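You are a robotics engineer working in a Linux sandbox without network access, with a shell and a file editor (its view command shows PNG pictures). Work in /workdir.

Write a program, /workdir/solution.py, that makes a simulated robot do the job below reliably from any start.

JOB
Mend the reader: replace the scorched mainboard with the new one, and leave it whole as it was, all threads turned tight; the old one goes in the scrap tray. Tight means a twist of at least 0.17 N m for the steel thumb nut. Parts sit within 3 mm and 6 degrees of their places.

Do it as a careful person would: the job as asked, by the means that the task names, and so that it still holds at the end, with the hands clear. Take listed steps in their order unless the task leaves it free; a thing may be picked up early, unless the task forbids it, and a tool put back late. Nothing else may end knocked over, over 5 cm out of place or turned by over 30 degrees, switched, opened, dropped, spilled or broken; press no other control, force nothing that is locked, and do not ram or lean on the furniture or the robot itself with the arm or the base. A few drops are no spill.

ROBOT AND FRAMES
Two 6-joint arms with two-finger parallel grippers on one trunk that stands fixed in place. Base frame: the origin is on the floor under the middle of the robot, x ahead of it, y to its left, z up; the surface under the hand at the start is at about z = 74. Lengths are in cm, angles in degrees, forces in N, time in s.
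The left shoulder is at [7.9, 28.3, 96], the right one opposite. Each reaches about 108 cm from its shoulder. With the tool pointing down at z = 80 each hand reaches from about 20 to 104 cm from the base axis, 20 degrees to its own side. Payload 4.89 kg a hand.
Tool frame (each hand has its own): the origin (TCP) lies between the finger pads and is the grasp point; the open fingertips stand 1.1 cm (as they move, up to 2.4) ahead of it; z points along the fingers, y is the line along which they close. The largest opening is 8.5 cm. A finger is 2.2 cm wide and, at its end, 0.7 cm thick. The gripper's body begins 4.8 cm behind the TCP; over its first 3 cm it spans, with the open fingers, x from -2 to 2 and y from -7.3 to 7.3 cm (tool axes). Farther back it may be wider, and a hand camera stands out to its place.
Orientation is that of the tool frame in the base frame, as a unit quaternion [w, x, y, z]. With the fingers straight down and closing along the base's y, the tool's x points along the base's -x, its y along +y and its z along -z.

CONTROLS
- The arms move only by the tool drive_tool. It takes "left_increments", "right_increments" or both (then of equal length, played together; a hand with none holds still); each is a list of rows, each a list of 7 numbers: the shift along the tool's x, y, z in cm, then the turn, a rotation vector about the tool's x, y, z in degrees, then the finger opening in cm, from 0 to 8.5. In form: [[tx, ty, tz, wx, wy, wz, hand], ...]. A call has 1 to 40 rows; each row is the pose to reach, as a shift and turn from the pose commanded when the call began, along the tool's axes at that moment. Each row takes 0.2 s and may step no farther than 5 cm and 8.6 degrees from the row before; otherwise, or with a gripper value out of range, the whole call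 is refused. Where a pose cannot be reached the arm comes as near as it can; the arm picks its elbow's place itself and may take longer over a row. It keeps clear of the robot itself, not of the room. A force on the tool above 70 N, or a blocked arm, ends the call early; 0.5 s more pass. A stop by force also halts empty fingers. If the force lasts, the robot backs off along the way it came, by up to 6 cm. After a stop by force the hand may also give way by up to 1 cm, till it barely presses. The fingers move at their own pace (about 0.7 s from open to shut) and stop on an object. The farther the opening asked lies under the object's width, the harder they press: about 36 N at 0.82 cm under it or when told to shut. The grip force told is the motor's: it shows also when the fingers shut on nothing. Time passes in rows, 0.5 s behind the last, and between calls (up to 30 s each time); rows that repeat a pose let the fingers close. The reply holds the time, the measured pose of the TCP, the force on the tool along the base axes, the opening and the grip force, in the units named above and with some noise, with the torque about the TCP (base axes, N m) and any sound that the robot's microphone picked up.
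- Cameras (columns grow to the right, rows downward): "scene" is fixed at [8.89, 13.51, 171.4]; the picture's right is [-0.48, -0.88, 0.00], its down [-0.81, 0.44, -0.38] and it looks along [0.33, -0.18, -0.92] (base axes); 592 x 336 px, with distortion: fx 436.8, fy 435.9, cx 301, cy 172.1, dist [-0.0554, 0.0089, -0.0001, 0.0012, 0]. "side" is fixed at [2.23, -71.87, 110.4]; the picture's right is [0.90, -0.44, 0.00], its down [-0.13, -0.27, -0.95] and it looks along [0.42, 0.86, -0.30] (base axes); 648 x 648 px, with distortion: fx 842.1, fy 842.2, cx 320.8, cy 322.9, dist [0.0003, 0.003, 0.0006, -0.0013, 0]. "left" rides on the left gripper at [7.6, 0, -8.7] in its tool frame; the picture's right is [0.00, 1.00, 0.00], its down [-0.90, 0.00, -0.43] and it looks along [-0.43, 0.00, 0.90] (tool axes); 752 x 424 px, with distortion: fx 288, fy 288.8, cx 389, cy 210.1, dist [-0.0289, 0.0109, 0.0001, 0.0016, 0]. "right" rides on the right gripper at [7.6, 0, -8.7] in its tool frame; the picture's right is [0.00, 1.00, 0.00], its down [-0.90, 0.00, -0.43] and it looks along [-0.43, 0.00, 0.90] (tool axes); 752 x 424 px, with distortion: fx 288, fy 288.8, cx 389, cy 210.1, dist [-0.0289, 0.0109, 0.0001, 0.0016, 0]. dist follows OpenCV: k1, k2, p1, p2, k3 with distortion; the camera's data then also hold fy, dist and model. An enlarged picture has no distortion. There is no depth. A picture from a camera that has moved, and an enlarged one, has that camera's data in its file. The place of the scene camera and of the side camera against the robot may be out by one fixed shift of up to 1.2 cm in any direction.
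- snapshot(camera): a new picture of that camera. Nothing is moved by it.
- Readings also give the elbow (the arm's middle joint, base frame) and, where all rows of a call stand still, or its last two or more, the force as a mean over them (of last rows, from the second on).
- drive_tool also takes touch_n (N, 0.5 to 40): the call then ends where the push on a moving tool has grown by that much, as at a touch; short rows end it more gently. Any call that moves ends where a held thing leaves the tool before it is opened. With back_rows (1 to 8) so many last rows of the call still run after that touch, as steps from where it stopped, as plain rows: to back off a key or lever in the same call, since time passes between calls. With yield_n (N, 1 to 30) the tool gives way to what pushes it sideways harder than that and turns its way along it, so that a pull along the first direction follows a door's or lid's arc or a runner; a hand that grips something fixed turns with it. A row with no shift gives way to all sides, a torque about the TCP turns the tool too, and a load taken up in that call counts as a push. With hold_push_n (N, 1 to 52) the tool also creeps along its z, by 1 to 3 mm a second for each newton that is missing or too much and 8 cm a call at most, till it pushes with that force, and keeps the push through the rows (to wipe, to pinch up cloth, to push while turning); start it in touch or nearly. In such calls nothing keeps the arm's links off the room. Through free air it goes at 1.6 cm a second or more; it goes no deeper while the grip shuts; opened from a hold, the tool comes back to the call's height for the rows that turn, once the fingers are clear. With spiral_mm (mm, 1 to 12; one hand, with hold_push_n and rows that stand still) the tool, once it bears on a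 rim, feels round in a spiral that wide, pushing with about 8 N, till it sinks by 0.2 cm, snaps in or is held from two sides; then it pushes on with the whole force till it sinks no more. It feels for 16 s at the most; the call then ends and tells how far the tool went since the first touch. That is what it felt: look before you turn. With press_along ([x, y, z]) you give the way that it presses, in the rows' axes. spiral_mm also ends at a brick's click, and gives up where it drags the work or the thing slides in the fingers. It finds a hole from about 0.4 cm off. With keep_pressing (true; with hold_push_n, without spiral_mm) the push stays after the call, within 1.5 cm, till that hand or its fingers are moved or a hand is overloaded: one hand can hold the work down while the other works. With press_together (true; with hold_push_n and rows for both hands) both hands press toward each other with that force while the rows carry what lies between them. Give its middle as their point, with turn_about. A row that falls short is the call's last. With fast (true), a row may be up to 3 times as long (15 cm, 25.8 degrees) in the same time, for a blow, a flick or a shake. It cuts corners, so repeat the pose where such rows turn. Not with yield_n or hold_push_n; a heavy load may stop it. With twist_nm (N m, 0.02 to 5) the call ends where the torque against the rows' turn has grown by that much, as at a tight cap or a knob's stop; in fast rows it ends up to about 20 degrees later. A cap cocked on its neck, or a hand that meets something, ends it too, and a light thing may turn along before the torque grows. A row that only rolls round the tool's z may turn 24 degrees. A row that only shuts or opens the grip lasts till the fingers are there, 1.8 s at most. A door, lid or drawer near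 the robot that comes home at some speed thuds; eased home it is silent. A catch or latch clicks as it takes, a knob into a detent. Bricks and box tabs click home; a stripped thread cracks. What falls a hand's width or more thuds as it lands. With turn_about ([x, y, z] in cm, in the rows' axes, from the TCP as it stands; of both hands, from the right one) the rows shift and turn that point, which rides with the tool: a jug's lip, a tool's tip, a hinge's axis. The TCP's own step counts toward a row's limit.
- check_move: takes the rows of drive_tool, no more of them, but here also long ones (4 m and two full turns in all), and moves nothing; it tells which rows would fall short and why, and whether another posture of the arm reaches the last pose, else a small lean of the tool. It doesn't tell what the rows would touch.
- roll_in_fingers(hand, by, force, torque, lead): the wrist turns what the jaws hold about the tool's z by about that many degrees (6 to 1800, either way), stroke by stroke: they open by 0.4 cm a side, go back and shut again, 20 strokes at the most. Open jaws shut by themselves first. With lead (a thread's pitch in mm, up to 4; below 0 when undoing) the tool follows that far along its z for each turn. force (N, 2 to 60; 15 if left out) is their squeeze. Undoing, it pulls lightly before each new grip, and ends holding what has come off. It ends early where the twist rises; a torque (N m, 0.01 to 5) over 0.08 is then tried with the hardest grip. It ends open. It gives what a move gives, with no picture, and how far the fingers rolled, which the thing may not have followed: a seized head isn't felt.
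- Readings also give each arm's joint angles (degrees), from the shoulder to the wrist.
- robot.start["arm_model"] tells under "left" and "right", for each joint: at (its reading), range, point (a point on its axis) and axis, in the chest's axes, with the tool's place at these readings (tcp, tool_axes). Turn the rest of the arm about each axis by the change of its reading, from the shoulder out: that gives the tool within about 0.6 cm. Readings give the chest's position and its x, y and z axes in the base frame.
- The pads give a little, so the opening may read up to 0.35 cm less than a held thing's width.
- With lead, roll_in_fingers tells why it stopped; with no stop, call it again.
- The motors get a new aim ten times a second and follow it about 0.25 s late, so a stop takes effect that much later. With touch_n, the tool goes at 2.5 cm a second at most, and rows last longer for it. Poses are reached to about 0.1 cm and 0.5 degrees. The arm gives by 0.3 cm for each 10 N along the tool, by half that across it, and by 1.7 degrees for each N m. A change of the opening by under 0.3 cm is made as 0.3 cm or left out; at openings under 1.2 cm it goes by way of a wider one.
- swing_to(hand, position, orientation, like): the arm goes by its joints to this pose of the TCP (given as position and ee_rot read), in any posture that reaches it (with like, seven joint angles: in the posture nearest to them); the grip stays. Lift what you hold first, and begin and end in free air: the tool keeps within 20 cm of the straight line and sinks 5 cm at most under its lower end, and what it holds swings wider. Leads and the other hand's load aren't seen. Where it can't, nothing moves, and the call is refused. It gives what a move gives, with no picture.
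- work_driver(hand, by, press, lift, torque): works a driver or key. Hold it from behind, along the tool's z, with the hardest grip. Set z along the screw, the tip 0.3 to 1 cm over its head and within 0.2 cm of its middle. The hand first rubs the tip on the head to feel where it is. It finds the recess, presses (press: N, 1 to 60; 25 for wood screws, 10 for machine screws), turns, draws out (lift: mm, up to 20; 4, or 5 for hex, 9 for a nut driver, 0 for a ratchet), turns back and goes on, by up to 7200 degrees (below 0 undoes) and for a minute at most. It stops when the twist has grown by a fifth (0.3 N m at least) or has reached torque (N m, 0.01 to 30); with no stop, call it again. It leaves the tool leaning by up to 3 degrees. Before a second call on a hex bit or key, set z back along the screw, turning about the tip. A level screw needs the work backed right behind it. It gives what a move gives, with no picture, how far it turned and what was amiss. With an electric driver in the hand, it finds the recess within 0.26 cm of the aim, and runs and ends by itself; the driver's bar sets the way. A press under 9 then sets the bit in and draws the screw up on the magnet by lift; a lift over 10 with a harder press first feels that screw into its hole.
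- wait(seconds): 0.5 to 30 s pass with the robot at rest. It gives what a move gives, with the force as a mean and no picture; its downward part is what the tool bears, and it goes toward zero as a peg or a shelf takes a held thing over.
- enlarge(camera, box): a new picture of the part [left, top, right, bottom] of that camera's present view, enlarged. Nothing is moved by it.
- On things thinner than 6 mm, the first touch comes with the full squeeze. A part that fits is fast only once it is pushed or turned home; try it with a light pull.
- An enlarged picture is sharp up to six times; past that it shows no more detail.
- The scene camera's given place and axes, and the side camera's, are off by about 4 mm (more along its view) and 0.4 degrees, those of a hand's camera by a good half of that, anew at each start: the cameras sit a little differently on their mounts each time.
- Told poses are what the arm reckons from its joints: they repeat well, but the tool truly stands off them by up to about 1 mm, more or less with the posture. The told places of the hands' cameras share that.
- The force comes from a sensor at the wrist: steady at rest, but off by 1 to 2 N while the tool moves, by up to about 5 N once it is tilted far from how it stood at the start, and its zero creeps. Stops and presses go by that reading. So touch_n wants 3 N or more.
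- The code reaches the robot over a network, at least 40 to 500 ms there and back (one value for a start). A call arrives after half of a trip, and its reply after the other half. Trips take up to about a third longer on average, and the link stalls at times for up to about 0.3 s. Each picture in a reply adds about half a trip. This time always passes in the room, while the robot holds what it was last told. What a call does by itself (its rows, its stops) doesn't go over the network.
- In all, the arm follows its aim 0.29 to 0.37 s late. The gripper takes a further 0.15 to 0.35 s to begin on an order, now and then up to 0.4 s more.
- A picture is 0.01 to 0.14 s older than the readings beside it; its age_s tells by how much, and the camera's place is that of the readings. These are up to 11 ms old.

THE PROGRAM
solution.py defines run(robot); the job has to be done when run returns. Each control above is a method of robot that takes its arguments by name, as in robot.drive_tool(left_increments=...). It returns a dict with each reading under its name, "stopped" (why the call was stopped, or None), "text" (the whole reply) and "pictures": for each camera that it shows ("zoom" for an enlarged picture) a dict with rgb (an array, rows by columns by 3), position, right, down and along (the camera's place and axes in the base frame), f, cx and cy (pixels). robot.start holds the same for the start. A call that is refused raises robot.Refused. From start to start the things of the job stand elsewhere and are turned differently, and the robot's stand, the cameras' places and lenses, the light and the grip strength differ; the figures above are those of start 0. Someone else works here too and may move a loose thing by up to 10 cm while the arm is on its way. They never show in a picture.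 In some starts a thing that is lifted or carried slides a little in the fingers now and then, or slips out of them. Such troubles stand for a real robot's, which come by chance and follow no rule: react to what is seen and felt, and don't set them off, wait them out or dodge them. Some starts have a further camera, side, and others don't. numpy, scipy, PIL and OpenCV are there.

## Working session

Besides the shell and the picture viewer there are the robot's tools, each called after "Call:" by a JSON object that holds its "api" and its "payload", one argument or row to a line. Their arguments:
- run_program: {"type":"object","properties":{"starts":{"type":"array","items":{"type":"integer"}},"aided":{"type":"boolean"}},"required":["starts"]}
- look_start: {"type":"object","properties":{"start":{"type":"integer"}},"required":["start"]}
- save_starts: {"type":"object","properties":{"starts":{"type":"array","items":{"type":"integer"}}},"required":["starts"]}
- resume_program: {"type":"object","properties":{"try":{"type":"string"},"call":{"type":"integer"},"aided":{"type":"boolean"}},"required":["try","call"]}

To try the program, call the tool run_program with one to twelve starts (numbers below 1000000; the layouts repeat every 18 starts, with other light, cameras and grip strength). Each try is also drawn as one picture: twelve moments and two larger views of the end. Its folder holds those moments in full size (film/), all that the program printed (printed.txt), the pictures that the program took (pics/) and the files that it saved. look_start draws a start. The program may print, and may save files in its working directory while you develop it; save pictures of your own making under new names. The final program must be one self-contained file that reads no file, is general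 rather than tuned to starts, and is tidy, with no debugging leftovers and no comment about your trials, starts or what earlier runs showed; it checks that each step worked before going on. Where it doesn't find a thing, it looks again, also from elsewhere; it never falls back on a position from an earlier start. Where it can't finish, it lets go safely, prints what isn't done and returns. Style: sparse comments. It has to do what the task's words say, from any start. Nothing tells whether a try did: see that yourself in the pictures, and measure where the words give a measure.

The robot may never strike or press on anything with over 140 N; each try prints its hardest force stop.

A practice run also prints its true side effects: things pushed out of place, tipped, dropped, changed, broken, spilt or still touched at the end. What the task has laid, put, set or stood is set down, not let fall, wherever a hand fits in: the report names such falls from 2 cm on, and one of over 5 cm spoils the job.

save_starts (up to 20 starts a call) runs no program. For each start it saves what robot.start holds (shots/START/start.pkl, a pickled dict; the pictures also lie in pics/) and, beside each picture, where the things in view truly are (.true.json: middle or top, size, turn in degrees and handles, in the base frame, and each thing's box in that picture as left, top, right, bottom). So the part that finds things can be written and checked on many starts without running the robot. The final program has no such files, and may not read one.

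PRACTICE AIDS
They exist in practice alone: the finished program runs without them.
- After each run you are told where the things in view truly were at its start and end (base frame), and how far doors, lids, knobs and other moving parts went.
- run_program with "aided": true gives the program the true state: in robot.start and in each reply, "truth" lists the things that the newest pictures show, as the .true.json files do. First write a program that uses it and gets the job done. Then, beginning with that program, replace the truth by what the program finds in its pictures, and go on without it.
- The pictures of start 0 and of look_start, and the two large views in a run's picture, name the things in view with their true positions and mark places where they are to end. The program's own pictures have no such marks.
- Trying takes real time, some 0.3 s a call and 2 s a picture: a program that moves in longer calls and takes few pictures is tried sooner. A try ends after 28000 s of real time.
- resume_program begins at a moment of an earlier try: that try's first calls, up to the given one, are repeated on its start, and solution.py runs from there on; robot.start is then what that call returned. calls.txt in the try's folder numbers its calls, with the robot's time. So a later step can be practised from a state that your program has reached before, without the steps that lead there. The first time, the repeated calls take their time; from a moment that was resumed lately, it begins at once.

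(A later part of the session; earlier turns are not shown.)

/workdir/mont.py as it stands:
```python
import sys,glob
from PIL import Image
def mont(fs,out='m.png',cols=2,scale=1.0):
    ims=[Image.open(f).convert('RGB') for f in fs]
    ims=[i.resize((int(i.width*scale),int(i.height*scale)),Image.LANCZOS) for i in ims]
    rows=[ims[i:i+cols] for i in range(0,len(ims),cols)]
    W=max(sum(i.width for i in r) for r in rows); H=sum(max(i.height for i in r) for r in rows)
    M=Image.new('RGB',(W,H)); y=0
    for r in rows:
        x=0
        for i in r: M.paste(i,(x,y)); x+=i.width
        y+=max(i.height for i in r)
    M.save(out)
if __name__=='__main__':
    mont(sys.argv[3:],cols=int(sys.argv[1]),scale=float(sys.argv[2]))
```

Call:
{"api": "run_program", "payload": {
  "starts": [1024,1025,1026,1027,1028,1029,1030,1031,1032,1033,1034,1035]
}}

```text
start 1024: the program ran to its end; ended at 1161 s after 499 calls; force stops 0; side effects: none; picture: runs/028_start1024/film.png
truly, at the start (base frame, cm): reader housing middle [50.1, 10.9, 76.7], turned -83.0 degrees; mainboard middle [51.5, -9.6, 75.9], turned -22.0 degrees; yellow cover middle [50.0, 11.6, 77.8], turned -83.0 degrees; steel thumb nut middle [49.3, 17.6, 78.8], turned -83.0 degrees; steel thumb nut middle [50.7, 5.5, 78.8], turned -83.0 degrees; scrap tray top [34.5, -0.4, 74.4], turned -91.0 degrees; leaflet middle [70.5, 0.6, 87.3], turned -84.0 degrees; spare rest middle [51.5, -9.6, 74.7], turned -112.0 degrees; scrap tray middle [34.5, -0.4, 75.3], turned -91.0 degrees
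truly, at the end (base frame, cm): reader housing middle [50.4, 10.8, 76.7], turned -84.0 degrees; mainboard middle [50.3, 11.5, 76.1], turned 6.0 degrees; white clamp bar middle [50.4, 11.3, 77.1], turned -84.0 degrees; yellow cover middle [50.4, 11.4, 77.8], turned -84.0 degrees; steel thumb nut middle [49.7, 17.5, 78.8], turned -8.0 degrees; steel thumb nut middle [51.0, 5.4, 78.8], turned 3.0 degrees; scorched mainboard middle [34.5, -0.4, 74.9], turned 89.0 degrees; scrap tray top [34.5, -0.4, 74.4], turned -91.0 degrees; spare rest middle [51.5, -9.6, 74.7], turned -112.0 degrees; scrap tray middle [34.5, -0.4, 75.3], turned -91.0 degrees; leaflet middle [70.5, 0.6, 87.3], turned -84.0 degrees
Trying again: the first thumb nut did not go down into its place.
The reader is mended: new board in, both nuts tight, the old board in the scrap tray.
slips 11 calls 499 clock 1160.9 cpu 47

start 1025: the program ran to its end; ended at 1080 s after 476 calls; force stops 1, the hardest at 70 N; side effects: none; picture: runs/028_start1025/film.png
truly, at the start (base frame, cm): reader housing middle [70.8, 17.2, 76.7], turned -93.0 degrees; mainboard middle [77.3, -10.2, 75.9], turned -26.0 degrees; yellow cover middle [70.8, 17.8, 77.8], turned -93.0 degrees; steel thumb nut middle [71.2, 23.9, 78.8], turned -93.0 degrees; steel thumb nut middle [70.5, 11.7, 78.8], turned -93.0 degrees; scrap tray top [61.0, -20.3, 74.4], turned -90.0 degrees; scrap tray middle [61.0, -20.3, 75.3], turned -90.0 degrees; spare rest middle [77.3, -10.2, 74.7], turned -116.0 degrees; leaflet middle [93.9, -7.2, 87.3], turned -92.0 degrees
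truly, at the end (base frame, cm): reader housing middle [70.9, 16.5, 76.7], turned -94.0 degrees; mainboard middle [70.9, 17.2, 76.1], turned -4.0 degrees; white clamp bar middle [71.0, 17.2, 77.1], turned -94.0 degrees; yellow cover middle [71.0, 17.2, 77.8], turned -94.0 degrees; steel thumb nut middle [71.4, 23.2, 78.8], turned 23.0 degrees; steel thumb nut middle [70.5, 11.1, 78.8], turned -22.0 degrees; scorched mainboard middle [61.0, -20.4, 74.9], turned 90.0 degrees; scrap tray top [61.0, -20.3, 74.4], turned -90.0 degrees; scrap tray middle [61.0, -20.3, 75.3], turned -90.0 degrees
The reader is mended: new board in, both nuts tight, the old board in the scrap tray.
slips 9 calls 476 clock 1079.9 cpu 48

start 1026: the program ran to its end; ended at 752 s after 303 calls; force stops 0; side effects: none; picture: runs/028_start1026/film.png
truly, at the start (base frame, cm): reader housing middle [39.4, 14.5, 76.7], turned -117.0 degrees; mainboard middle [40.0, -5.5, 75.9], turned -3.0 degrees; yellow cover middle [39.7, 15.1, 77.8], turned -117.0 degrees; steel thumb nut middle [42.5, 20.6, 78.8], turned -117.0 degrees; steel thumb nut middle [37.0, 9.7, 78.8], turned -117.0 degrees; scrap tray top [36.0, -20.3, 74.4], turned -90.0 degrees; leaflet middle [72.7, 16.3, 87.3], turned -74.0 degrees; spare rest middle [40.0, -5.5, 74.7], turned -93.0 degrees; scrap tray middle [36.0, -20.3, 75.3], turned -90.0 degrees
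truly, at the end (base frame, cm): reader housing middle [39.6, 14.4, 76.7], turned -117.0 degrees; mainboard middle [43.2, -6.0, 75.4], turned -3.0 degrees; white clamp bar middle [52.9, 12.2, 74.4], turned -114.0 degrees; yellow cover middle [60.0, -15.0, 75.8], turned -114.0 degrees; steel thumb nut middle [52.0, 24.0, 74.7], turned -46.0 degrees; steel thumb nut middle [48.0, 31.1, 74.7], turned 2.0 degrees; scorched mainboard middle [31.1, 2.0, 74.5], turned -90.0 degrees; scrap tray top [36.0, -20.3, 74.4], turned -90.0 degrees; scrap tray middle [36.0, -20.3, 75.3], turned -90.0 degrees; spare rest middle [40.0, -5.5, 74.7], turned -93.0 degrees; leaflet middle [72.7, 16.3, 87.3], turned -74.0 degrees
Trying again: the clamp bar is no longer where it was.
Trying again: the scorched board did not meet a level place.
Trying again: the scorched board did not meet a level place.
Trying again: the scorched board did not meet a level place.
Trying again: the scorched board did not meet a level place.
Trying again: the scorched board did not meet a level place.
Trying again: the scorched board did not meet a level place.
Trying again: the scorched board did not meet a level place.
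Trying again: the scorched board did not meet a level place.
Stopped, as the scorched board did not meet a level place. Not done: put the scorched board in the scrap tray; fit the new board; fit the clamp bar; fit the cover; screw the first thumb nut tight; screw the second thumb nut tight.
slips 5 calls 303 clock 751.8 cpu 54

start 1027: the program ran to its end; ended at 1192 s after 505 calls; force stops 0; side effects: none; picture: runs/028_start1027/film.png
truly, at the start (base frame, cm): reader housing middle [63.3, 9.2, 76.7], turned -109.0 degrees; mainboard middle [74.4, -18.9, 75.9], turned 8.0 degrees; yellow cover middle [63.5, 9.8, 77.8], turned -109.0 degrees; steel thumb nut middle [65.5, 15.5, 78.8], turned -109.0 degrees; steel thumb nut middle [61.5, 4.0, 78.8], turned -109.0 degrees; scrap tray top [51.0, -20.3, 74.4], turned -90.0 degrees; scrap tray middle [51.0, -20.3, 75.3], turned -90.0 degrees; spare rest middle [74.4, -18.9, 74.7], turned -82.0 degrees; leaflet middle [90.7, 4.8, 87.3], turned -88.0 degrees
truly, at the end (base frame, cm): reader housing middle [63.0, 8.0, 76.7], turned -110.0 degrees; mainboard middle [63.3, 8.6, 76.1], turned -20.0 degrees; yellow cover middle [63.2, 8.6, 77.8], turned -110.0 degrees; steel thumb nut middle [65.4, 14.3, 78.8], turned -56.0 degrees; steel thumb nut middle [61.2, 2.9, 78.8], turned 54.0 degrees; scorched mainboard middle [51.0, -20.3, 74.9], turned -90.0 degrees; scrap tray top [51.0, -20.3, 74.4], turned -90.0 degrees; scrap tray middle [51.0, -20.3, 75.3], turned -90.0 degrees; spare rest middle [74.4, -18.9, 74.7], turned -82.0 degrees
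The reader is mended: new board in, both nuts tight, the old board in the scrap tray.
slips 10 calls 505 clock 1192.2 cpu 50

start 1028: the program ran to its end; ended at 1016 s after 443 calls; force stops 0; side effects: none; picture: runs/028_start1028/film.png
truly, at the start (base frame, cm): reader housing middle [37.2, 19.5, 76.7], turned -48.0 degrees; mainboard middle [44.5, -17.4, 75.9], turned 1.0 degrees; yellow cover middle [36.7, 20.0, 77.8], turned -48.0 degrees; steel thumb nut middle [32.7, 24.5, 78.8], turned -48.0 degrees; steel thumb nut middle [40.8, 15.5, 78.8], turned -48.0 degrees; scrap tray top [42.8, -1.7, 74.4], turned -173.0 degrees; leaflet middle [71.9, 2.4, 87.3], turned -82.0 degrees; scrap tray middle [42.8, -1.7, 75.3], turned -173.0 degrees; spare rest middle [44.5, -17.4, 74.7], turned -89.0 degrees
truly, at the end (base frame, cm): reader housing middle [37.1, 19.2, 76.7], turned -48.0 degrees; mainboard middle [36.7, 19.7, 76.1], turned 41.0 degrees; white clamp bar middle [36.6, 19.8, 77.1], turned -48.0 degrees; yellow cover middle [36.6, 19.7, 77.8], turned -48.0 degrees; steel thumb nut middle [32.5, 24.2, 78.8], turned 71.0 degrees; steel thumb nut middle [40.8, 15.2, 78.8], turned 45.0 degrees; scorched mainboard middle [42.8, -1.7, 74.9], turned 8.0 degrees; scrap tray top [42.8, -1.7, 74.4], turned -173.0 degrees; spare rest middle [44.5, -17.4, 74.7], turned -89.0 degrees; scrap tray middle [42.8, -1.7, 75.3], turned -173.0 degrees
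The reader is mended: new board in, both nuts tight, the old board in the scrap tray.
slips 11 calls 443 clock 1016.3 cpu 36

start 1029: the program ran to its end; ended at 1245 s after 559 calls; force stops 0; side effects: none; picture: runs/028_start1029/film.png
truly, at the start (base frame, cm): reader housing middle [44.3, 6.6, 76.7], turned -134.0 degrees; mainboard middle [53.4, -10.9, 75.9], turned -1.0 degrees; yellow cover middle [44.7, 7.1, 77.8], turned -134.0 degrees; steel thumb nut middle [49.0, 11.4, 78.8], turned -134.0 degrees; steel thumb nut middle [40.4, 2.7, 78.8], turned -134.0 degrees; scrap tray top [36.0, -20.3, 74.4], turned -90.0 degrees; spare rest middle [53.4, -10.9, 74.7], turned -91.0 degrees; leaflet middle [71.8, 7.1, 87.3], turned -97.0 degrees; scrap tray middle [36.0, -20.3, 75.3], turned -90.0 degrees
truly, at the end (base frame, cm): reader housing middle [43.9, 7.5, 76.7], turned -135.0 degrees; mainboard middle [44.4, 8.0, 76.1], turned -45.0 degrees; white clamp bar middle [44.4, 7.9, 77.1], turned -135.0 degrees; yellow cover middle [44.4, 8.0, 77.8], turned -135.0 degrees; steel thumb nut middle [48.7, 12.3, 78.8], turned -63.0 degrees; steel thumb nut middle [40.1, 3.6, 78.8], turned -4.0 degrees; scorched mainboard middle [36.0, -20.3, 74.9], turned -89.0 degrees; scrap tray top [36.0, -20.3, 74.4], turned -90.0 degrees; scrap tray middle [36.0, -20.3, 75.3], turned -90.0 degrees; spare rest middle [53.4, -10.9, 74.7], turned -91.0 degrees
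Trying again: the fingers did not get hold of the new board.
Trying again: the new board had to be drawn into the open.
The reader is mended: new board in, both nuts tight, the old board in the scrap tray.
slips 10 calls 559 clock 1245.0 cpu 105

start 1030: the program ran to its end; ended at 1074 s after 464 calls; force stops 0; side effects: none; picture: runs/028_start1030/film.png
truly, at the start (base frame, cm): reader housing middle [42.7, 10.7, 76.7], turned -79.0 degrees; mainboard middle [49.6, -9.3, 75.9], turned 8.0 degrees; yellow cover middle [42.5, 11.3, 77.8], turned -79.0 degrees; steel thumb nut middle [41.4, 17.3, 78.8], turned -79.0 degrees; steel thumb nut middle [43.7, 5.3, 78.8], turned -79.0 degrees; scrap tray top [36.0, -20.3, 74.4], turned -90.0 degrees; leaflet middle [70.1, 0.1, 87.3], turned -95.0 degrees; spare rest middle [49.6, -9.3, 74.7], turned -82.0 degrees; scrap tray middle [36.0, -20.3, 75.3], turned -90.0 degrees
truly, at the end (base frame, cm): reader housing middle [42.3, 11.0, 76.7], turned -79.0 degrees; mainboard middle [42.2, 11.7, 76.1], turned 12.0 degrees; yellow cover middle [42.1, 11.7, 77.8], turned -79.0 degrees; steel thumb nut middle [41.0, 17.7, 78.8], turned 0.0 degrees; steel thumb nut middle [43.4, 5.7, 78.8], turned 77.0 degrees; scorched mainboard middle [36.0, -20.3, 74.9], turned 90.0 degrees; scrap tray top [36.0, -20.3, 74.4], turned -90.0 degrees; scrap tray middle [36.0, -20.3, 75.3], turned -90.0 degrees; spare rest middle [49.6, -9.3, 74.7], turned -82.0 degrees; leaflet middle [70.1, 0.1, 87.3], turned -95.0 degrees
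The reader is mended: new board in, both nuts tight, the old board in the scrap tray.
slips 9 calls 464 clock 1074.2 cpu 50

start 1031: the program ran to its end; ended at 1276 s after 555 calls; force stops 0; side effects: none; picture: runs/028_start1031/film.png
truly, at the start (base frame, cm): reader housing middle [38.1, 8.8, 76.7], turned -144.0 degrees; mainboard middle [55.4, -15.4, 75.9], turned -9.0 degrees; yellow cover middle [38.6, 9.2, 77.8], turned -144.0 degrees; steel thumb nut middle [43.6, 12.7, 78.8], turned -144.0 degrees; steel thumb nut middle [33.7, 5.6, 78.8], turned -144.0 degrees; scrap tray top [36.0, -20.3, 74.4], turned -90.0 degrees; spare rest middle [55.4, -15.4, 74.7], turned -99.0 degrees; leaflet middle [66.5, 16.5, 87.3], turned -100.0 degrees; scrap tray middle [36.0, -20.3, 75.3], turned -90.0 degrees
truly, at the end (base frame, cm): reader housing middle [38.6, 8.5, 76.7], turned -144.0 degrees; mainboard middle [39.1, 9.0, 76.1], turned -53.0 degrees; white clamp bar middle [39.1, 8.9, 77.1], turned -144.0 degrees; yellow cover middle [39.0, 9.0, 77.8], turned -144.0 degrees; steel thumb nut middle [44.0, 12.5, 78.8], turned -48.0 degrees; steel thumb nut middle [34.2, 5.3, 78.8], turned -153.0 degrees; scorched mainboard middle [36.0, -20.3, 74.9], turned -90.0 degrees; scrap tray top [36.0, -20.3, 74.4], turned -90.0 degrees; scrap tray middle [36.0, -20.3, 75.3], turned -90.0 degrees; spare rest middle [55.4, -15.4, 74.7], turned -99.0 degrees; leaflet middle [66.5, 16.5, 87.3], turned -100.0 degrees
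Trying again: the fingers did not get hold of the first thumb nut.
The reader is mended: new board in, both nuts tight, the old board in the scrap tray.
slips 10 calls 555 clock 1275.5 cpu 53

start 1032: the program ran to its end; ended at 364 s after 158 calls; force stops 0; side effects: none; picture: runs/028_start1032/film.png
truly, at the start (base frame, cm): reader housing middle [63.8, 20.0, 76.7], turned -117.0 degrees; mainboard middle [69.0, -23.6, 75.9], turned -9.0 degrees; yellow cover middle [64.1, 20.6, 77.8], turned -117.0 degrees; steel thumb nut middle [66.8, 26.0, 78.8], turned -117.0 degrees; steel thumb nut middle [61.3, 15.1, 78.8], turned -117.0 degrees; scrap tray top [69.1, -2.6, 74.4], turned -21.0 degrees; scrap tray middle [69.1, -2.6, 75.3], turned -21.0 degrees; spare rest middle [69.0, -23.6, 74.7], turned -99.0 degrees
truly, at the end (base frame, cm): reader housing middle [63.8, 19.9, 76.7], turned -117.0 degrees; mainboard middle [69.0, -23.6, 75.9], turned -9.0 degrees; yellow cover middle [64.1, 20.5, 77.8], turned -117.0 degrees; steel thumb nut middle [66.8, 25.9, 78.8], turned -116.0 degrees; steel thumb nut middle [62.9, 20.7, 80.4], turned 40.0 degrees; scrap tray top [69.1, -2.6, 74.4], turned -21.0 degrees; spare rest middle [69.0, -23.6, 74.7], turned -99.0 degrees
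Trying again: the first thumb nut is no longer where it was.
Trying again: the fingers did not get hold of the first thumb nut.
Trying again: the first thumb nut is no longer where it was.
Trying again: the fingers did not get hold of the first thumb nut.
Trying again: the first thumb nut is no longer where it was.
Trying again: the first thumb nut is no longer where it was.
Trying again: the first thumb nut is no longer where it was.
Stopped, as the first thumb nut is no longer where it was. Not done: take off the first thumb nut; take off the second thumb nut; take off the cover; take off the clamp bar; put the scorched board in the scrap tray; fit the new board; fit the clamp bar; fit the cover; screw the first thumb nut tight; screw the second thumb nut tight.
slips 2 calls 158 clock 364.1 cpu 36

start 1033: the program ran to its end; ended at 1042 s after 455 calls; force stops 0; side effects: none; picture: runs/028_start1033/film.png
truly, at the start (base frame, cm): reader housing middle [67.0, 9.0, 76.7], turned -119.0 degrees; mainboard middle [69.5, -22.5, 75.9], turned -15.0 degrees; yellow cover middle [67.3, 9.5, 77.8], turned -119.0 degrees; steel thumb nut middle [70.2, 14.9, 78.8], turned -119.0 degrees; steel thumb nut middle [64.4, 4.2, 78.8], turned -119.0 degrees; scrap tray top [56.0, -20.3, 74.4], turned -90.0 degrees; spare rest middle [69.5, -22.5, 74.7], turned -105.0 degrees; scrap tray middle [56.0, -20.3, 75.3], turned -90.0 degrees; leaflet middle [89.8, 5.4, 87.3], turned -92.0 degrees
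truly, at the end (base frame, cm): reader housing middle [66.9, 8.9, 76.7], turned -118.0 degrees; mainboard middle [67.2, 9.6, 76.1], turned -29.0 degrees; white clamp bar middle [67.2, 9.5, 77.1], turned -118.0 degrees; yellow cover middle [67.2, 9.5, 77.8], turned -118.0 degrees; steel thumb nut middle [70.1, 14.9, 78.8], turned -21.0 degrees; steel thumb nut middle [64.3, 4.1, 78.8], turned -31.0 degrees; scorched mainboard middle [56.0, -20.2, 74.9], turned -90.0 degrees; scrap tray top [56.0, -20.3, 74.4], turned -90.0 degrees; scrap tray middle [56.0, -20.3, 75.3], turned -90.0 degrees; spare rest middle [69.5, -22.5, 74.7], turned -105.0 degrees; spray bottle trigger middle [24.2, -64.6, 102.5], turned to -0.0 degrees (shut 0.0, open 20.0)
truly, parts that move: spray bottle trigger turns from 0 (shut) to 20 (open) degrees: -0 at the start, -0 to -0 on the way, -0 at the end
The reader is mended: new board in, both nuts tight, the old board in the scrap tray.
slips 10 calls 455 clock 1042.1 cpu 50

start 1034: the program ran to its end; ended at 1205 s after 508 calls; force stops 0; side effects: none; picture: runs/028_start1034/film.png
truly, at the start (base frame, cm): reader housing middle [67.0, 12.6, 76.7], turned -80.0 degrees; mainboard middle [68.4, -9.4, 75.9], turned 11.0 degrees; yellow cover middle [66.9, 13.2, 77.8], turned -80.0 degrees; steel thumb nut middle [65.8, 19.2, 78.8], turned -80.0 degrees; steel thumb nut middle [68.0, 7.2, 78.8], turned -80.0 degrees; scrap tray top [56.0, -20.3, 74.4], turned -90.0 degrees; scrap tray middle [56.0, -20.3, 75.3], turned -90.0 degrees; spare rest middle [68.4, -9.4, 74.7], turned -79.0 degrees
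truly, at the end (base frame, cm): reader housing middle [66.7, 12.7, 76.7], turned -80.0 degrees; mainboard middle [66.6, 13.4, 76.1], turned 10.0 degrees; yellow cover middle [66.6, 13.3, 77.8], turned -80.0 degrees; steel thumb nut middle [65.6, 19.4, 78.8], turned -14.0 degrees; steel thumb nut middle [67.7, 7.3, 78.8], turned 13.0 degrees; scorched mainboard middle [56.0, -20.3, 74.9], turned 90.0 degrees; scrap tray top [56.0, -20.3, 74.4], turned -90.0 degrees; scrap tray middle [56.0, -20.3, 75.3], turned -90.0 degrees; spare rest middle [68.4, -9.5, 74.7], turned -79.0 degrees
truly, parts that move: spray bottle trigger turns from 0 (shut) to 20 (open) degrees: -0 at the start, -0 to -0 on the way, -0 at the end
Trying again: the fingers met something on the way to the clamp bar.
Trying again: the fingers met something on the way to the clamp bar.
Trying again: the fingers met something on the way to the clamp bar.
Trying again: the clamp bar had to be drawn into the open.
The reader is mended: new board in, both nuts tight, the old board in the scrap tray.
slips 10 calls 508 clock 1204.6 cpu 59

start 1035: the program ran to its end; ended at 1165 s after 534 calls; force stops 0; side effects: none; picture: runs/028_start1035/film.png
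truly, at the start (base frame, cm): reader housing middle [60.9, 12.8, 76.7], turned -102.0 degrees; mainboard middle [84.5, -14.4, 75.9], turned 28.0 degrees; yellow cover middle [61.0, 13.5, 77.8], turned -102.0 degrees; steel thumb nut middle [62.3, 19.4, 78.8], turned -102.0 degrees; steel thumb nut middle [59.8, 7.5, 78.8], turned -102.0 degrees; scrap tray top [56.0, -20.3, 74.4], turned -90.0 degrees; scrap tray middle [56.0, -20.3, 75.3], turned -90.0 degrees; spare rest middle [84.5, -14.4, 74.7], turned -62.0 degrees; leaflet middle [85.0, 15.0, 87.3], turned -77.0 degrees
truly, at the end (base frame, cm): reader housing middle [60.5, 13.0, 76.7], turned -102.0 degrees; mainboard middle [60.7, 13.7, 76.1], turned -12.0 degrees; yellow cover middle [60.6, 13.7, 77.8], turned -102.0 degrees; steel thumb nut middle [62.0, 19.6, 78.8], turned -54.0 degrees; steel thumb nut middle [59.4, 7.7, 78.8], turned -8.0 degrees; scorched mainboard middle [56.0, -20.2, 74.9], turned -90.0 degrees; scrap tray top [56.0, -20.3, 74.4], turned -90.0 degrees; scrap tray middle [56.0, -20.3, 75.3], turned -90.0 degrees
The reader is mended: new board in, both nuts tight, the old board in the scrap tray.
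slips 10 calls 534 clock 1164.8 cpu 58
```

```bash
cd /workdir/runs; f(){ grep -v "refine\|choose\|withdraw\|\] pick\|\] reach_round\|measure \|\] find\|TROUBLE" $1/log.txt | sed "s/\['head.*//; s/ T \[[^]]*\]//" | cut -c1-165; }; f 028_start1026 | awk '/DROP scorched/{c=1} c' | head -48; echo; f 028_start1025 | grep -B7 -A3 "stopped.*\(above\|70\|limit\|force on the tool rose\|blocked\)" | head -24
```

```text
[ 170  448.3] DROP scorched board 7 of 15
[ 171  451.7]     r 12  [ 40.36 -10.21  82.61] w-7 t0.2 gap 6.01 0.0 F [0.4, 0.6, -0.2]  
[ 171  451.7] PRINT Trying again: the scorched board slipped from the fingers.
[ 172  452.9]     l 1  [ 40.08  39.99 102.1 ] w-20 t0.1 gap 3.85 0.2 F [-0.5, -0.3, 0.3]  
[ 173  454.4]     r 1  [ 40.36 -10.21  82.61] w-8 t0.2 gap 6.81 0.0 F [0.6, 0.3, 0.1]  
[ 174  456.4]     r 5  [ 40.35 -10.24  88.14] w-8 t0.2 gap 6.81 0.1 F [0.5, -0.3, -0.2]  
[ 174  456.4]    -> right  [ 40.36 -10.21  78.16] w-8 t0 width 5.60 cost 0.0 crowd 1.1 sink 0.53 stretch 35.4 room 14.0
[ 175  458.3]     r 4  [45.4  -8.54 88.16] w-7 t0.2 gap 6.81 0.2 F [-0.3, -0.1, 0.3]  
[ 176  458.3]    -> scorched board None from (40.93 -10.02 76.45 y-161.5 t0.0) anyhow
[ 177  458.3]       search 14 74.0 (50.13 -9.62 74.00 y-126.0 t0.0) 0.83 (43.33 -5.62 74.00 y-102.0 t0.0) 0.75 (42.93 -9.82 74.00 y84.0 t0.0) 0.46
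[ 177  458.3]       search 14 76.0 (49.13 -9.82 76.00 y-126.0 t0.0) 0.74 (43.13 -6.22 76.00 y-96.0 t0.0) 0.70 (41.33 -9.42 76.00 y60.0 t0.0) 0.42
[ 177  458.3]       search 14 78.0 (43.33 -6.82 78.00 y-90.0 t0.0) 0.53 (48.13 -10.02 78.00 y-126.0 t0.0) 0.45 (40.73 -10.02 78.00 y60.0 t0.0) 0.39
[ 177  458.3]       search 14 79.6 (44.33 -6.42 79.60 y-60.0 t0.0) 0.48 (48.53 -11.42 79.60 y144.0 t0.0) 0.38 (44.13 -10.02 79.60 y120.0 t0.0) 0.36
[ 178  471.2]     r 9  [53.02 -5.61 88.08] w29 t0.3 gap 6.81 0.0 F [0.2, -0.1, 0.2]  
[ 179  471.2]    -> scorched board (50.02 -9.54 74.00 y-125.0 t0.0) from (50.13 -9.62 74.00 y-126.0 t0.0) anyhow
[ 179  471.2]    -> right  [ 49.68 -10.03  75.71] w33 t0 width 5.60 cost 0.0 crowd 0.8 sink 0.38 stretch 42.6 room 11.5
[ 179  471.2]    -> right  [ 49.68 -10.03  75.71] w33 t0 width 5.60 cost 0.0 crowd 0.8 sink 0.38 stretch 42.6 room 11.5
[ 180  474.5]     r 7  [ 49.76 -10.01  88.12] w33 t0.3 gap 6.81 0.0 F [0.8, 0.4, 0.1]  
[ 181  480.0]     r 23 {'touch_n': 5} [ 49.69 -10.05  78.22] w33 t0.3 gap 6.81 0.1 F [1.0, 0.3, 0.2]  
[ 182  480.0]    -> scorched board (50.06 -9.55 74.00 y-125.0 t0.0) from (50.02 -9.54 74.00 y-125.0 t0.0) 
[ 183  482.0]     r 2  [ 49.7  -10.03  78.6 ] w33 t0.4 gap 6.81 0.0 F [0.4, 0.1, 0.5]  
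[ 184  483.3]     r 2  [ 49.73 -10.02  78.69] w33 t0.3 gap 6.81 0.0 F [0.5, 0.2, 0.0]  
[ 185  486.7]     r 12 {'touch_n': 5} [ 49.69 -10.08  76.08] w33 t0.1 gap 6.81 0.0 F [0.4, 0.4, 0.3]  
[ 186  488.2]     r 1  [ 49.69 -10.08  76.08] w33 t0.1 gap 5.59 22.4 F [0.5, 0.3, 0.6]  
[ 187  492.8]     r 18 {'touch_n': 7} [ 49.71 -10.11  82.52] w33 t0.1 gap 5.59 22.6 F [0.5, 0.5, -0.2]  
[ 188  496.8]     r 15  [ 40.69 -20.32  82.5 ] w-13 t0.4 gap 5.59 22.6 F [0.9, 0.4, -0.1]  
[ 189  496.8]    -> scrap tray (37.36 -20.37 74.00 y90.0 t0.0) from (37.05 -20.40 74.00 y90.0 t0.0) 
[ 189  496.8] gauge right
[ 190  496.8]    -> hold change [-0.02  0.    0.13] [ 0.1 -0.1  0. ]
[ 190  496.8] set_down right 
[ 191  500.2]     r 6  [ 36.7  -20.38  82.54] w-14 t0.2 gap 5.59 23.0 F [0.7, 0.2, 0.1]  
[ 192  503.8]     r 16 {'touch_n': 5} [ 36.77 -20.4   78.6 ] w-14 t0.3 gap 5.59 23.1 F [0.9, 0.0, 0.4] stopped in row 14 (right hand): the force on the tool changed 
[ 192  503.8] PRINT Trying again: the scorched board did not meet a level place.
[ 193  505.0]     l 1  [ 40.08  39.98 102.1 ] w-20 t0.1 gap 3.85 0.1 F [0.1, -0.2, 0.1]  
[ 194  506.7]     r 4  [ 36.69 -20.39  82.6 ] w-14 t0.2 gap 5.59 22.7 F [0.5, 0.2, -0.3]  
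[ 194  506.7] lay_aside right
[ 194  506.7] reserve_spot scorched board
[ 194  506.7]    -> (31.00 2.00 74.00 y-179.7 t0.0)
[ 194  506.7] set_down right 
[ 195  510.0]     r 11  [30.38  2.02 82.41] w-45 t0.4 gap 5.59 22.2 F [0.6, 0.2, 0.0]  
[ 196  513.3]     r 12 {'touch_n': 5} [30.36  1.99 78.59] w-45 t0.5 gap 5.59 22.6 F [0.6, 0.4, 0.4]  
[ 197  518.7]     r 40 {'touch_n': 4} [30.36  1.97 76.2 ] w-45 t0.3 gap 5.59 23.1 F [0.5, 0.5, 0.4] stopped in row 23 (right hand): the force on the tool changed by 
[ 198  520.2]     r 1  [30.36  1.98 76.2 ] w-45 t0.3 gap 6.81 0.1 F [0.4, 0.3, 0.7]  
[ 199  522.6]     r 7  [30.33  1.98 88.12] w-45 t0.3 gap 6.81 0.1 F [0.5, 0.1, -0.3]  
[ 199  522.6]    -> right  [30.4   2.   75.71] w-45 t0 width 5.60 cost 0.0 crowd 0.8 sink 0.38 stretch 38.7 room 11.5
[ 200  525.1]     r 7  [36.04  2.02 88.11] w-41 t0.3 gap 6.81 0.0 F [0.0, 0.3, 0.2]  
[ 201  525.1]    -> scorched board (31.07 1.97 74.00 y-179.7 t0.0) from (31.00 2.00 74.00 y-179.7 t0.0) anyhow
[ 201  525.1]    -> right  [30.47  1.96 75.71] w-45 t0 width 5.60 cost 0.0 crowd 0.8 sink 0.38 stretch 38.7 room 11.5

[  97  273.7]     l 17  [71.19 23.78 81.37] w-159 t0.6 gap 2.4 40.0 F [0.5, 0.3, -0.3]  
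[  98  277.3]     l 14  [71.18 23.8  81.45] w160 t0.4 gap 2.4 39.6 F [0.0, 0.5, 0.0]  
[  99  278.8]     l 6 {'touch_n': 3} [71.17 23.8  81.45] w160 t0.4 gap 2.4 40.5 F [-0.4, 0.3, -0.1] stopped in row 4 (left hand): the force on the tool changed by as
[ 100  284.2]     l 17  [71.2  23.78 81.47] w-160 t0.5 gap 2.32 31.9 F [0.3, 0.1, -0.1]  
[ 101  287.9]     l 14  [71.16 23.76 81.53] w161 t0.3 gap 2.32 31.7 F [0.5, 0.2, 0.2]  
[ 102  289.9]     l 6 {'touch_n': 3} [71.19 23.76 82.02] w160 t0.3 gap 2.32 31.5 F [0.5, -0.1, -0.5]  
[ 103  291.6]     l 5 {'touch_n': 7} [71.17 23.76 83.29] w160 t0.3 gap 2.32 31.5 F [0.3, 0.3, -0.7]  
[ 104  293.5]     l 10  [68.66 14.85 83.48] w155 t0.7 gap 1.44 0.2 F [0.4, -0.5, 1.4] stopped in row 6 (left hand): the force on the tool passed its limit at 70 N (t
[ 104  293.5] PRINT Trying again: the second thumb nut slipped from the fingers.
[ 105  294.9]     l 1  [68.65 14.85 83.48] w155 t0.8 gap 3.44 0.0 F [0.1, 0.0, -0.1]  
[ 106  296.5]     l 4  [68.66 14.88 88.18] w155 t0.8 gap 3.44 0.1 F [0.2, 0.1, -0.4]  
```

```bash
cd /workdir/runs; f(){ grep -v "refine\|choose\|withdraw\|\] pick\|\] reach_round\|measure \|\] find\|TROUBLE" $1/log.txt | sed "s/\['head.*//; s/ T \[[^]]*\]//" | cut -c1-165; }; f 028_start1032 | awk '/DROP/{c=1} c' | grep -v "    [lr] " | head -32; cd ..; python mont.py 3 0.45 $(ls runs/028_start1032/v00[4-9]* | head -6)
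```

```text
[  46  132.5] DROP first thumb nut 1 of 4
[  47  135.3] PRINT Trying again: the first thumb nut slipped from the fingers.
[  50  139.3]    -> left  [77.96 11.99 76.92] w133 t0 width 2.38 cost 0.0 crowd 0.0 sink 0.00 stretch 67.0 room 4.4
[  52  141.5]    -> first thumb nut None from (77.96 11.99 74.00 y-30.1 t0.0) anyhow
[  53  141.5]       search 14 74.0 (74.04 20.55 74.00 y0.0 t0.0) 0.88 (86.88 14.07 74.00 y0.0 t0.0) 0.42 (69.00 8.67 74.00 y0.0 t0.0) 0.33
[  53  141.5]       search 14 76.0 (74.28 19.59 76.00 y0.0 t0.0) 0.84 (65.04 6.51 76.00 y0.0 t0.0) 0.35 (70.20 8.67 76.00 y0.0 t0.0) 0.32
[  53  141.5]       search 14 78.0 (74.88 18.51 78.00 y0.0 t0.0) 0.75 (67.20 25.95 78.00 y0.0 t0.0) 0.59 (66.72 10.11 78.00 y0.0 t0.0) 0.42
[  53  141.5]       search 14 79.6 (75.36 17.67 79.60 y0.0 t0.0) 0.58 (89.52 14.43 79.60 y0.0 t0.0) 0.49 (68.52 24.51 79.60 y0.0 t0.0) 0.43
[  57  152.3]    -> first thumb nut (73.09 20.37 74.48 y20.0 t44.0) from (74.04 20.55 74.00 y-30.0 t0.0) anyhow
[  57  152.3]    -> left MAKESHIFT [74.49 20.88 77.17] w23 t22 width 2.38 cost 0.4 crowd 1.5 sink 0.00 stretch 68.9 room 9.5
[  57  152.3]    -> left MAKESHIFT [74.49 20.88 77.17] w23 t22 width 2.38 cost 0.4 crowd 1.5 sink 0.00 stretch 68.9 room 9.5
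[  66  176.8] lay_aside left
[  66  176.8] reserve_spot first thumb nut
[  66  176.8]    -> (51.00 21.00 74.00 y20.0 t0.0)
[  66  176.8] set_down left 
[  67  179.8] PRINT Trying again: the first thumb nut slipped from the fingers.
[  70  183.8]    -> left  [55.59 20.94 76.92] w-16 t0 width 2.38 cost 0.0 crowd 0.0 sink 0.00 stretch 42.5 room 12.7
[  72  187.7]    -> first thumb nut None from (55.59 20.94 74.00 y20.0 t0.0) anyhow
[  73  187.7]       search 14 74.0 (48.07 17.62 74.00 y0.0 t0.0) 0.22 (48.19 16.42 74.00 y0.0 t0.0) 0.16 (48.07 15.22 74.00 y0.0 t0.0) 0.10
[  73  187.7]       search 14 76.0 (48.55 17.86 76.00 y0.0 t0.0) 0.21 (48.67 16.66 76.00 y0.0 t0.0) 0.10 (48.31 15.46 76.00 y0.0 t0.0) 0.08
[  73  187.7]       search 14 78.0 (66.91 26.02 78.00 y0.0 t0.0) 0.97 (49.15 18.22 78.00 y0.0 t0.0) 0.16 (66.19 25.06 78.00 y0.0 t0.0) 0.13
[  73  187.7]       search 14 79.6 (65.59 25.54 79.60 y0.0 t0.0) 0.87 (62.71 19.54 79.60 y0.0 t0.0) 0.21 (61.63 20.14 79.60 y0.0 t0.0) 0.13
[  77  199.4]    -> first thumb nut (66.91 25.86 78.60 y-0.0 t0.0) from (66.91 26.02 78.00 y20.0 t0.0) anyhow
[  77  199.4]    -> left  [66.91 25.86 81.52] w78 t0 width 2.38 cost 0.0 crowd 1.0 sink 0.48 stretch 52.5 room 12.1
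[  77  199.4]    -> left  [66.91 25.86 81.52] w78 t0 width 2.38 cost 0.0 crowd 1.0 sink 0.48 stretch 52.5 room 12.1
[  80  206.4]    -> first thumb nut None from (66.91 25.86 78.60 y-0.0 t0.0) 
[  80  206.4] PRINT Trying again: the first thumb nut is no longer where it was.
[  82  210.0]    -> left  [66.91 25.86 81.52] w78 t0 width 2.38 cost 0.0 crowd 1.0 sink 0.48 stretch 52.5 room 12.1
[  86  218.7]    -> first thumb nut (66.90 25.93 78.60 y-0.0 t0.0) from (66.91 25.86 78.60 y-0.0 t0.0) anyhow
[  86  218.7]    -> left  [66.9  25.93 81.52] w-28 t0 width 2.38 cost 0.0 crowd 1.0 sink 0.48 stretch 52.5 room 12.0
[  86  218.7]    -> left  [66.9  25.93 81.52] w-28 t0 width 2.38 cost 0.0 crowd 1.0 sink 0.48 stretch 52.5 room 12.0
[  89  225.6]    -> first thumb nut (66.70 26.08 78.60 y-0.0 t0.0) from (66.90 25.93 78.60 y-0.0 t0.0) 
```

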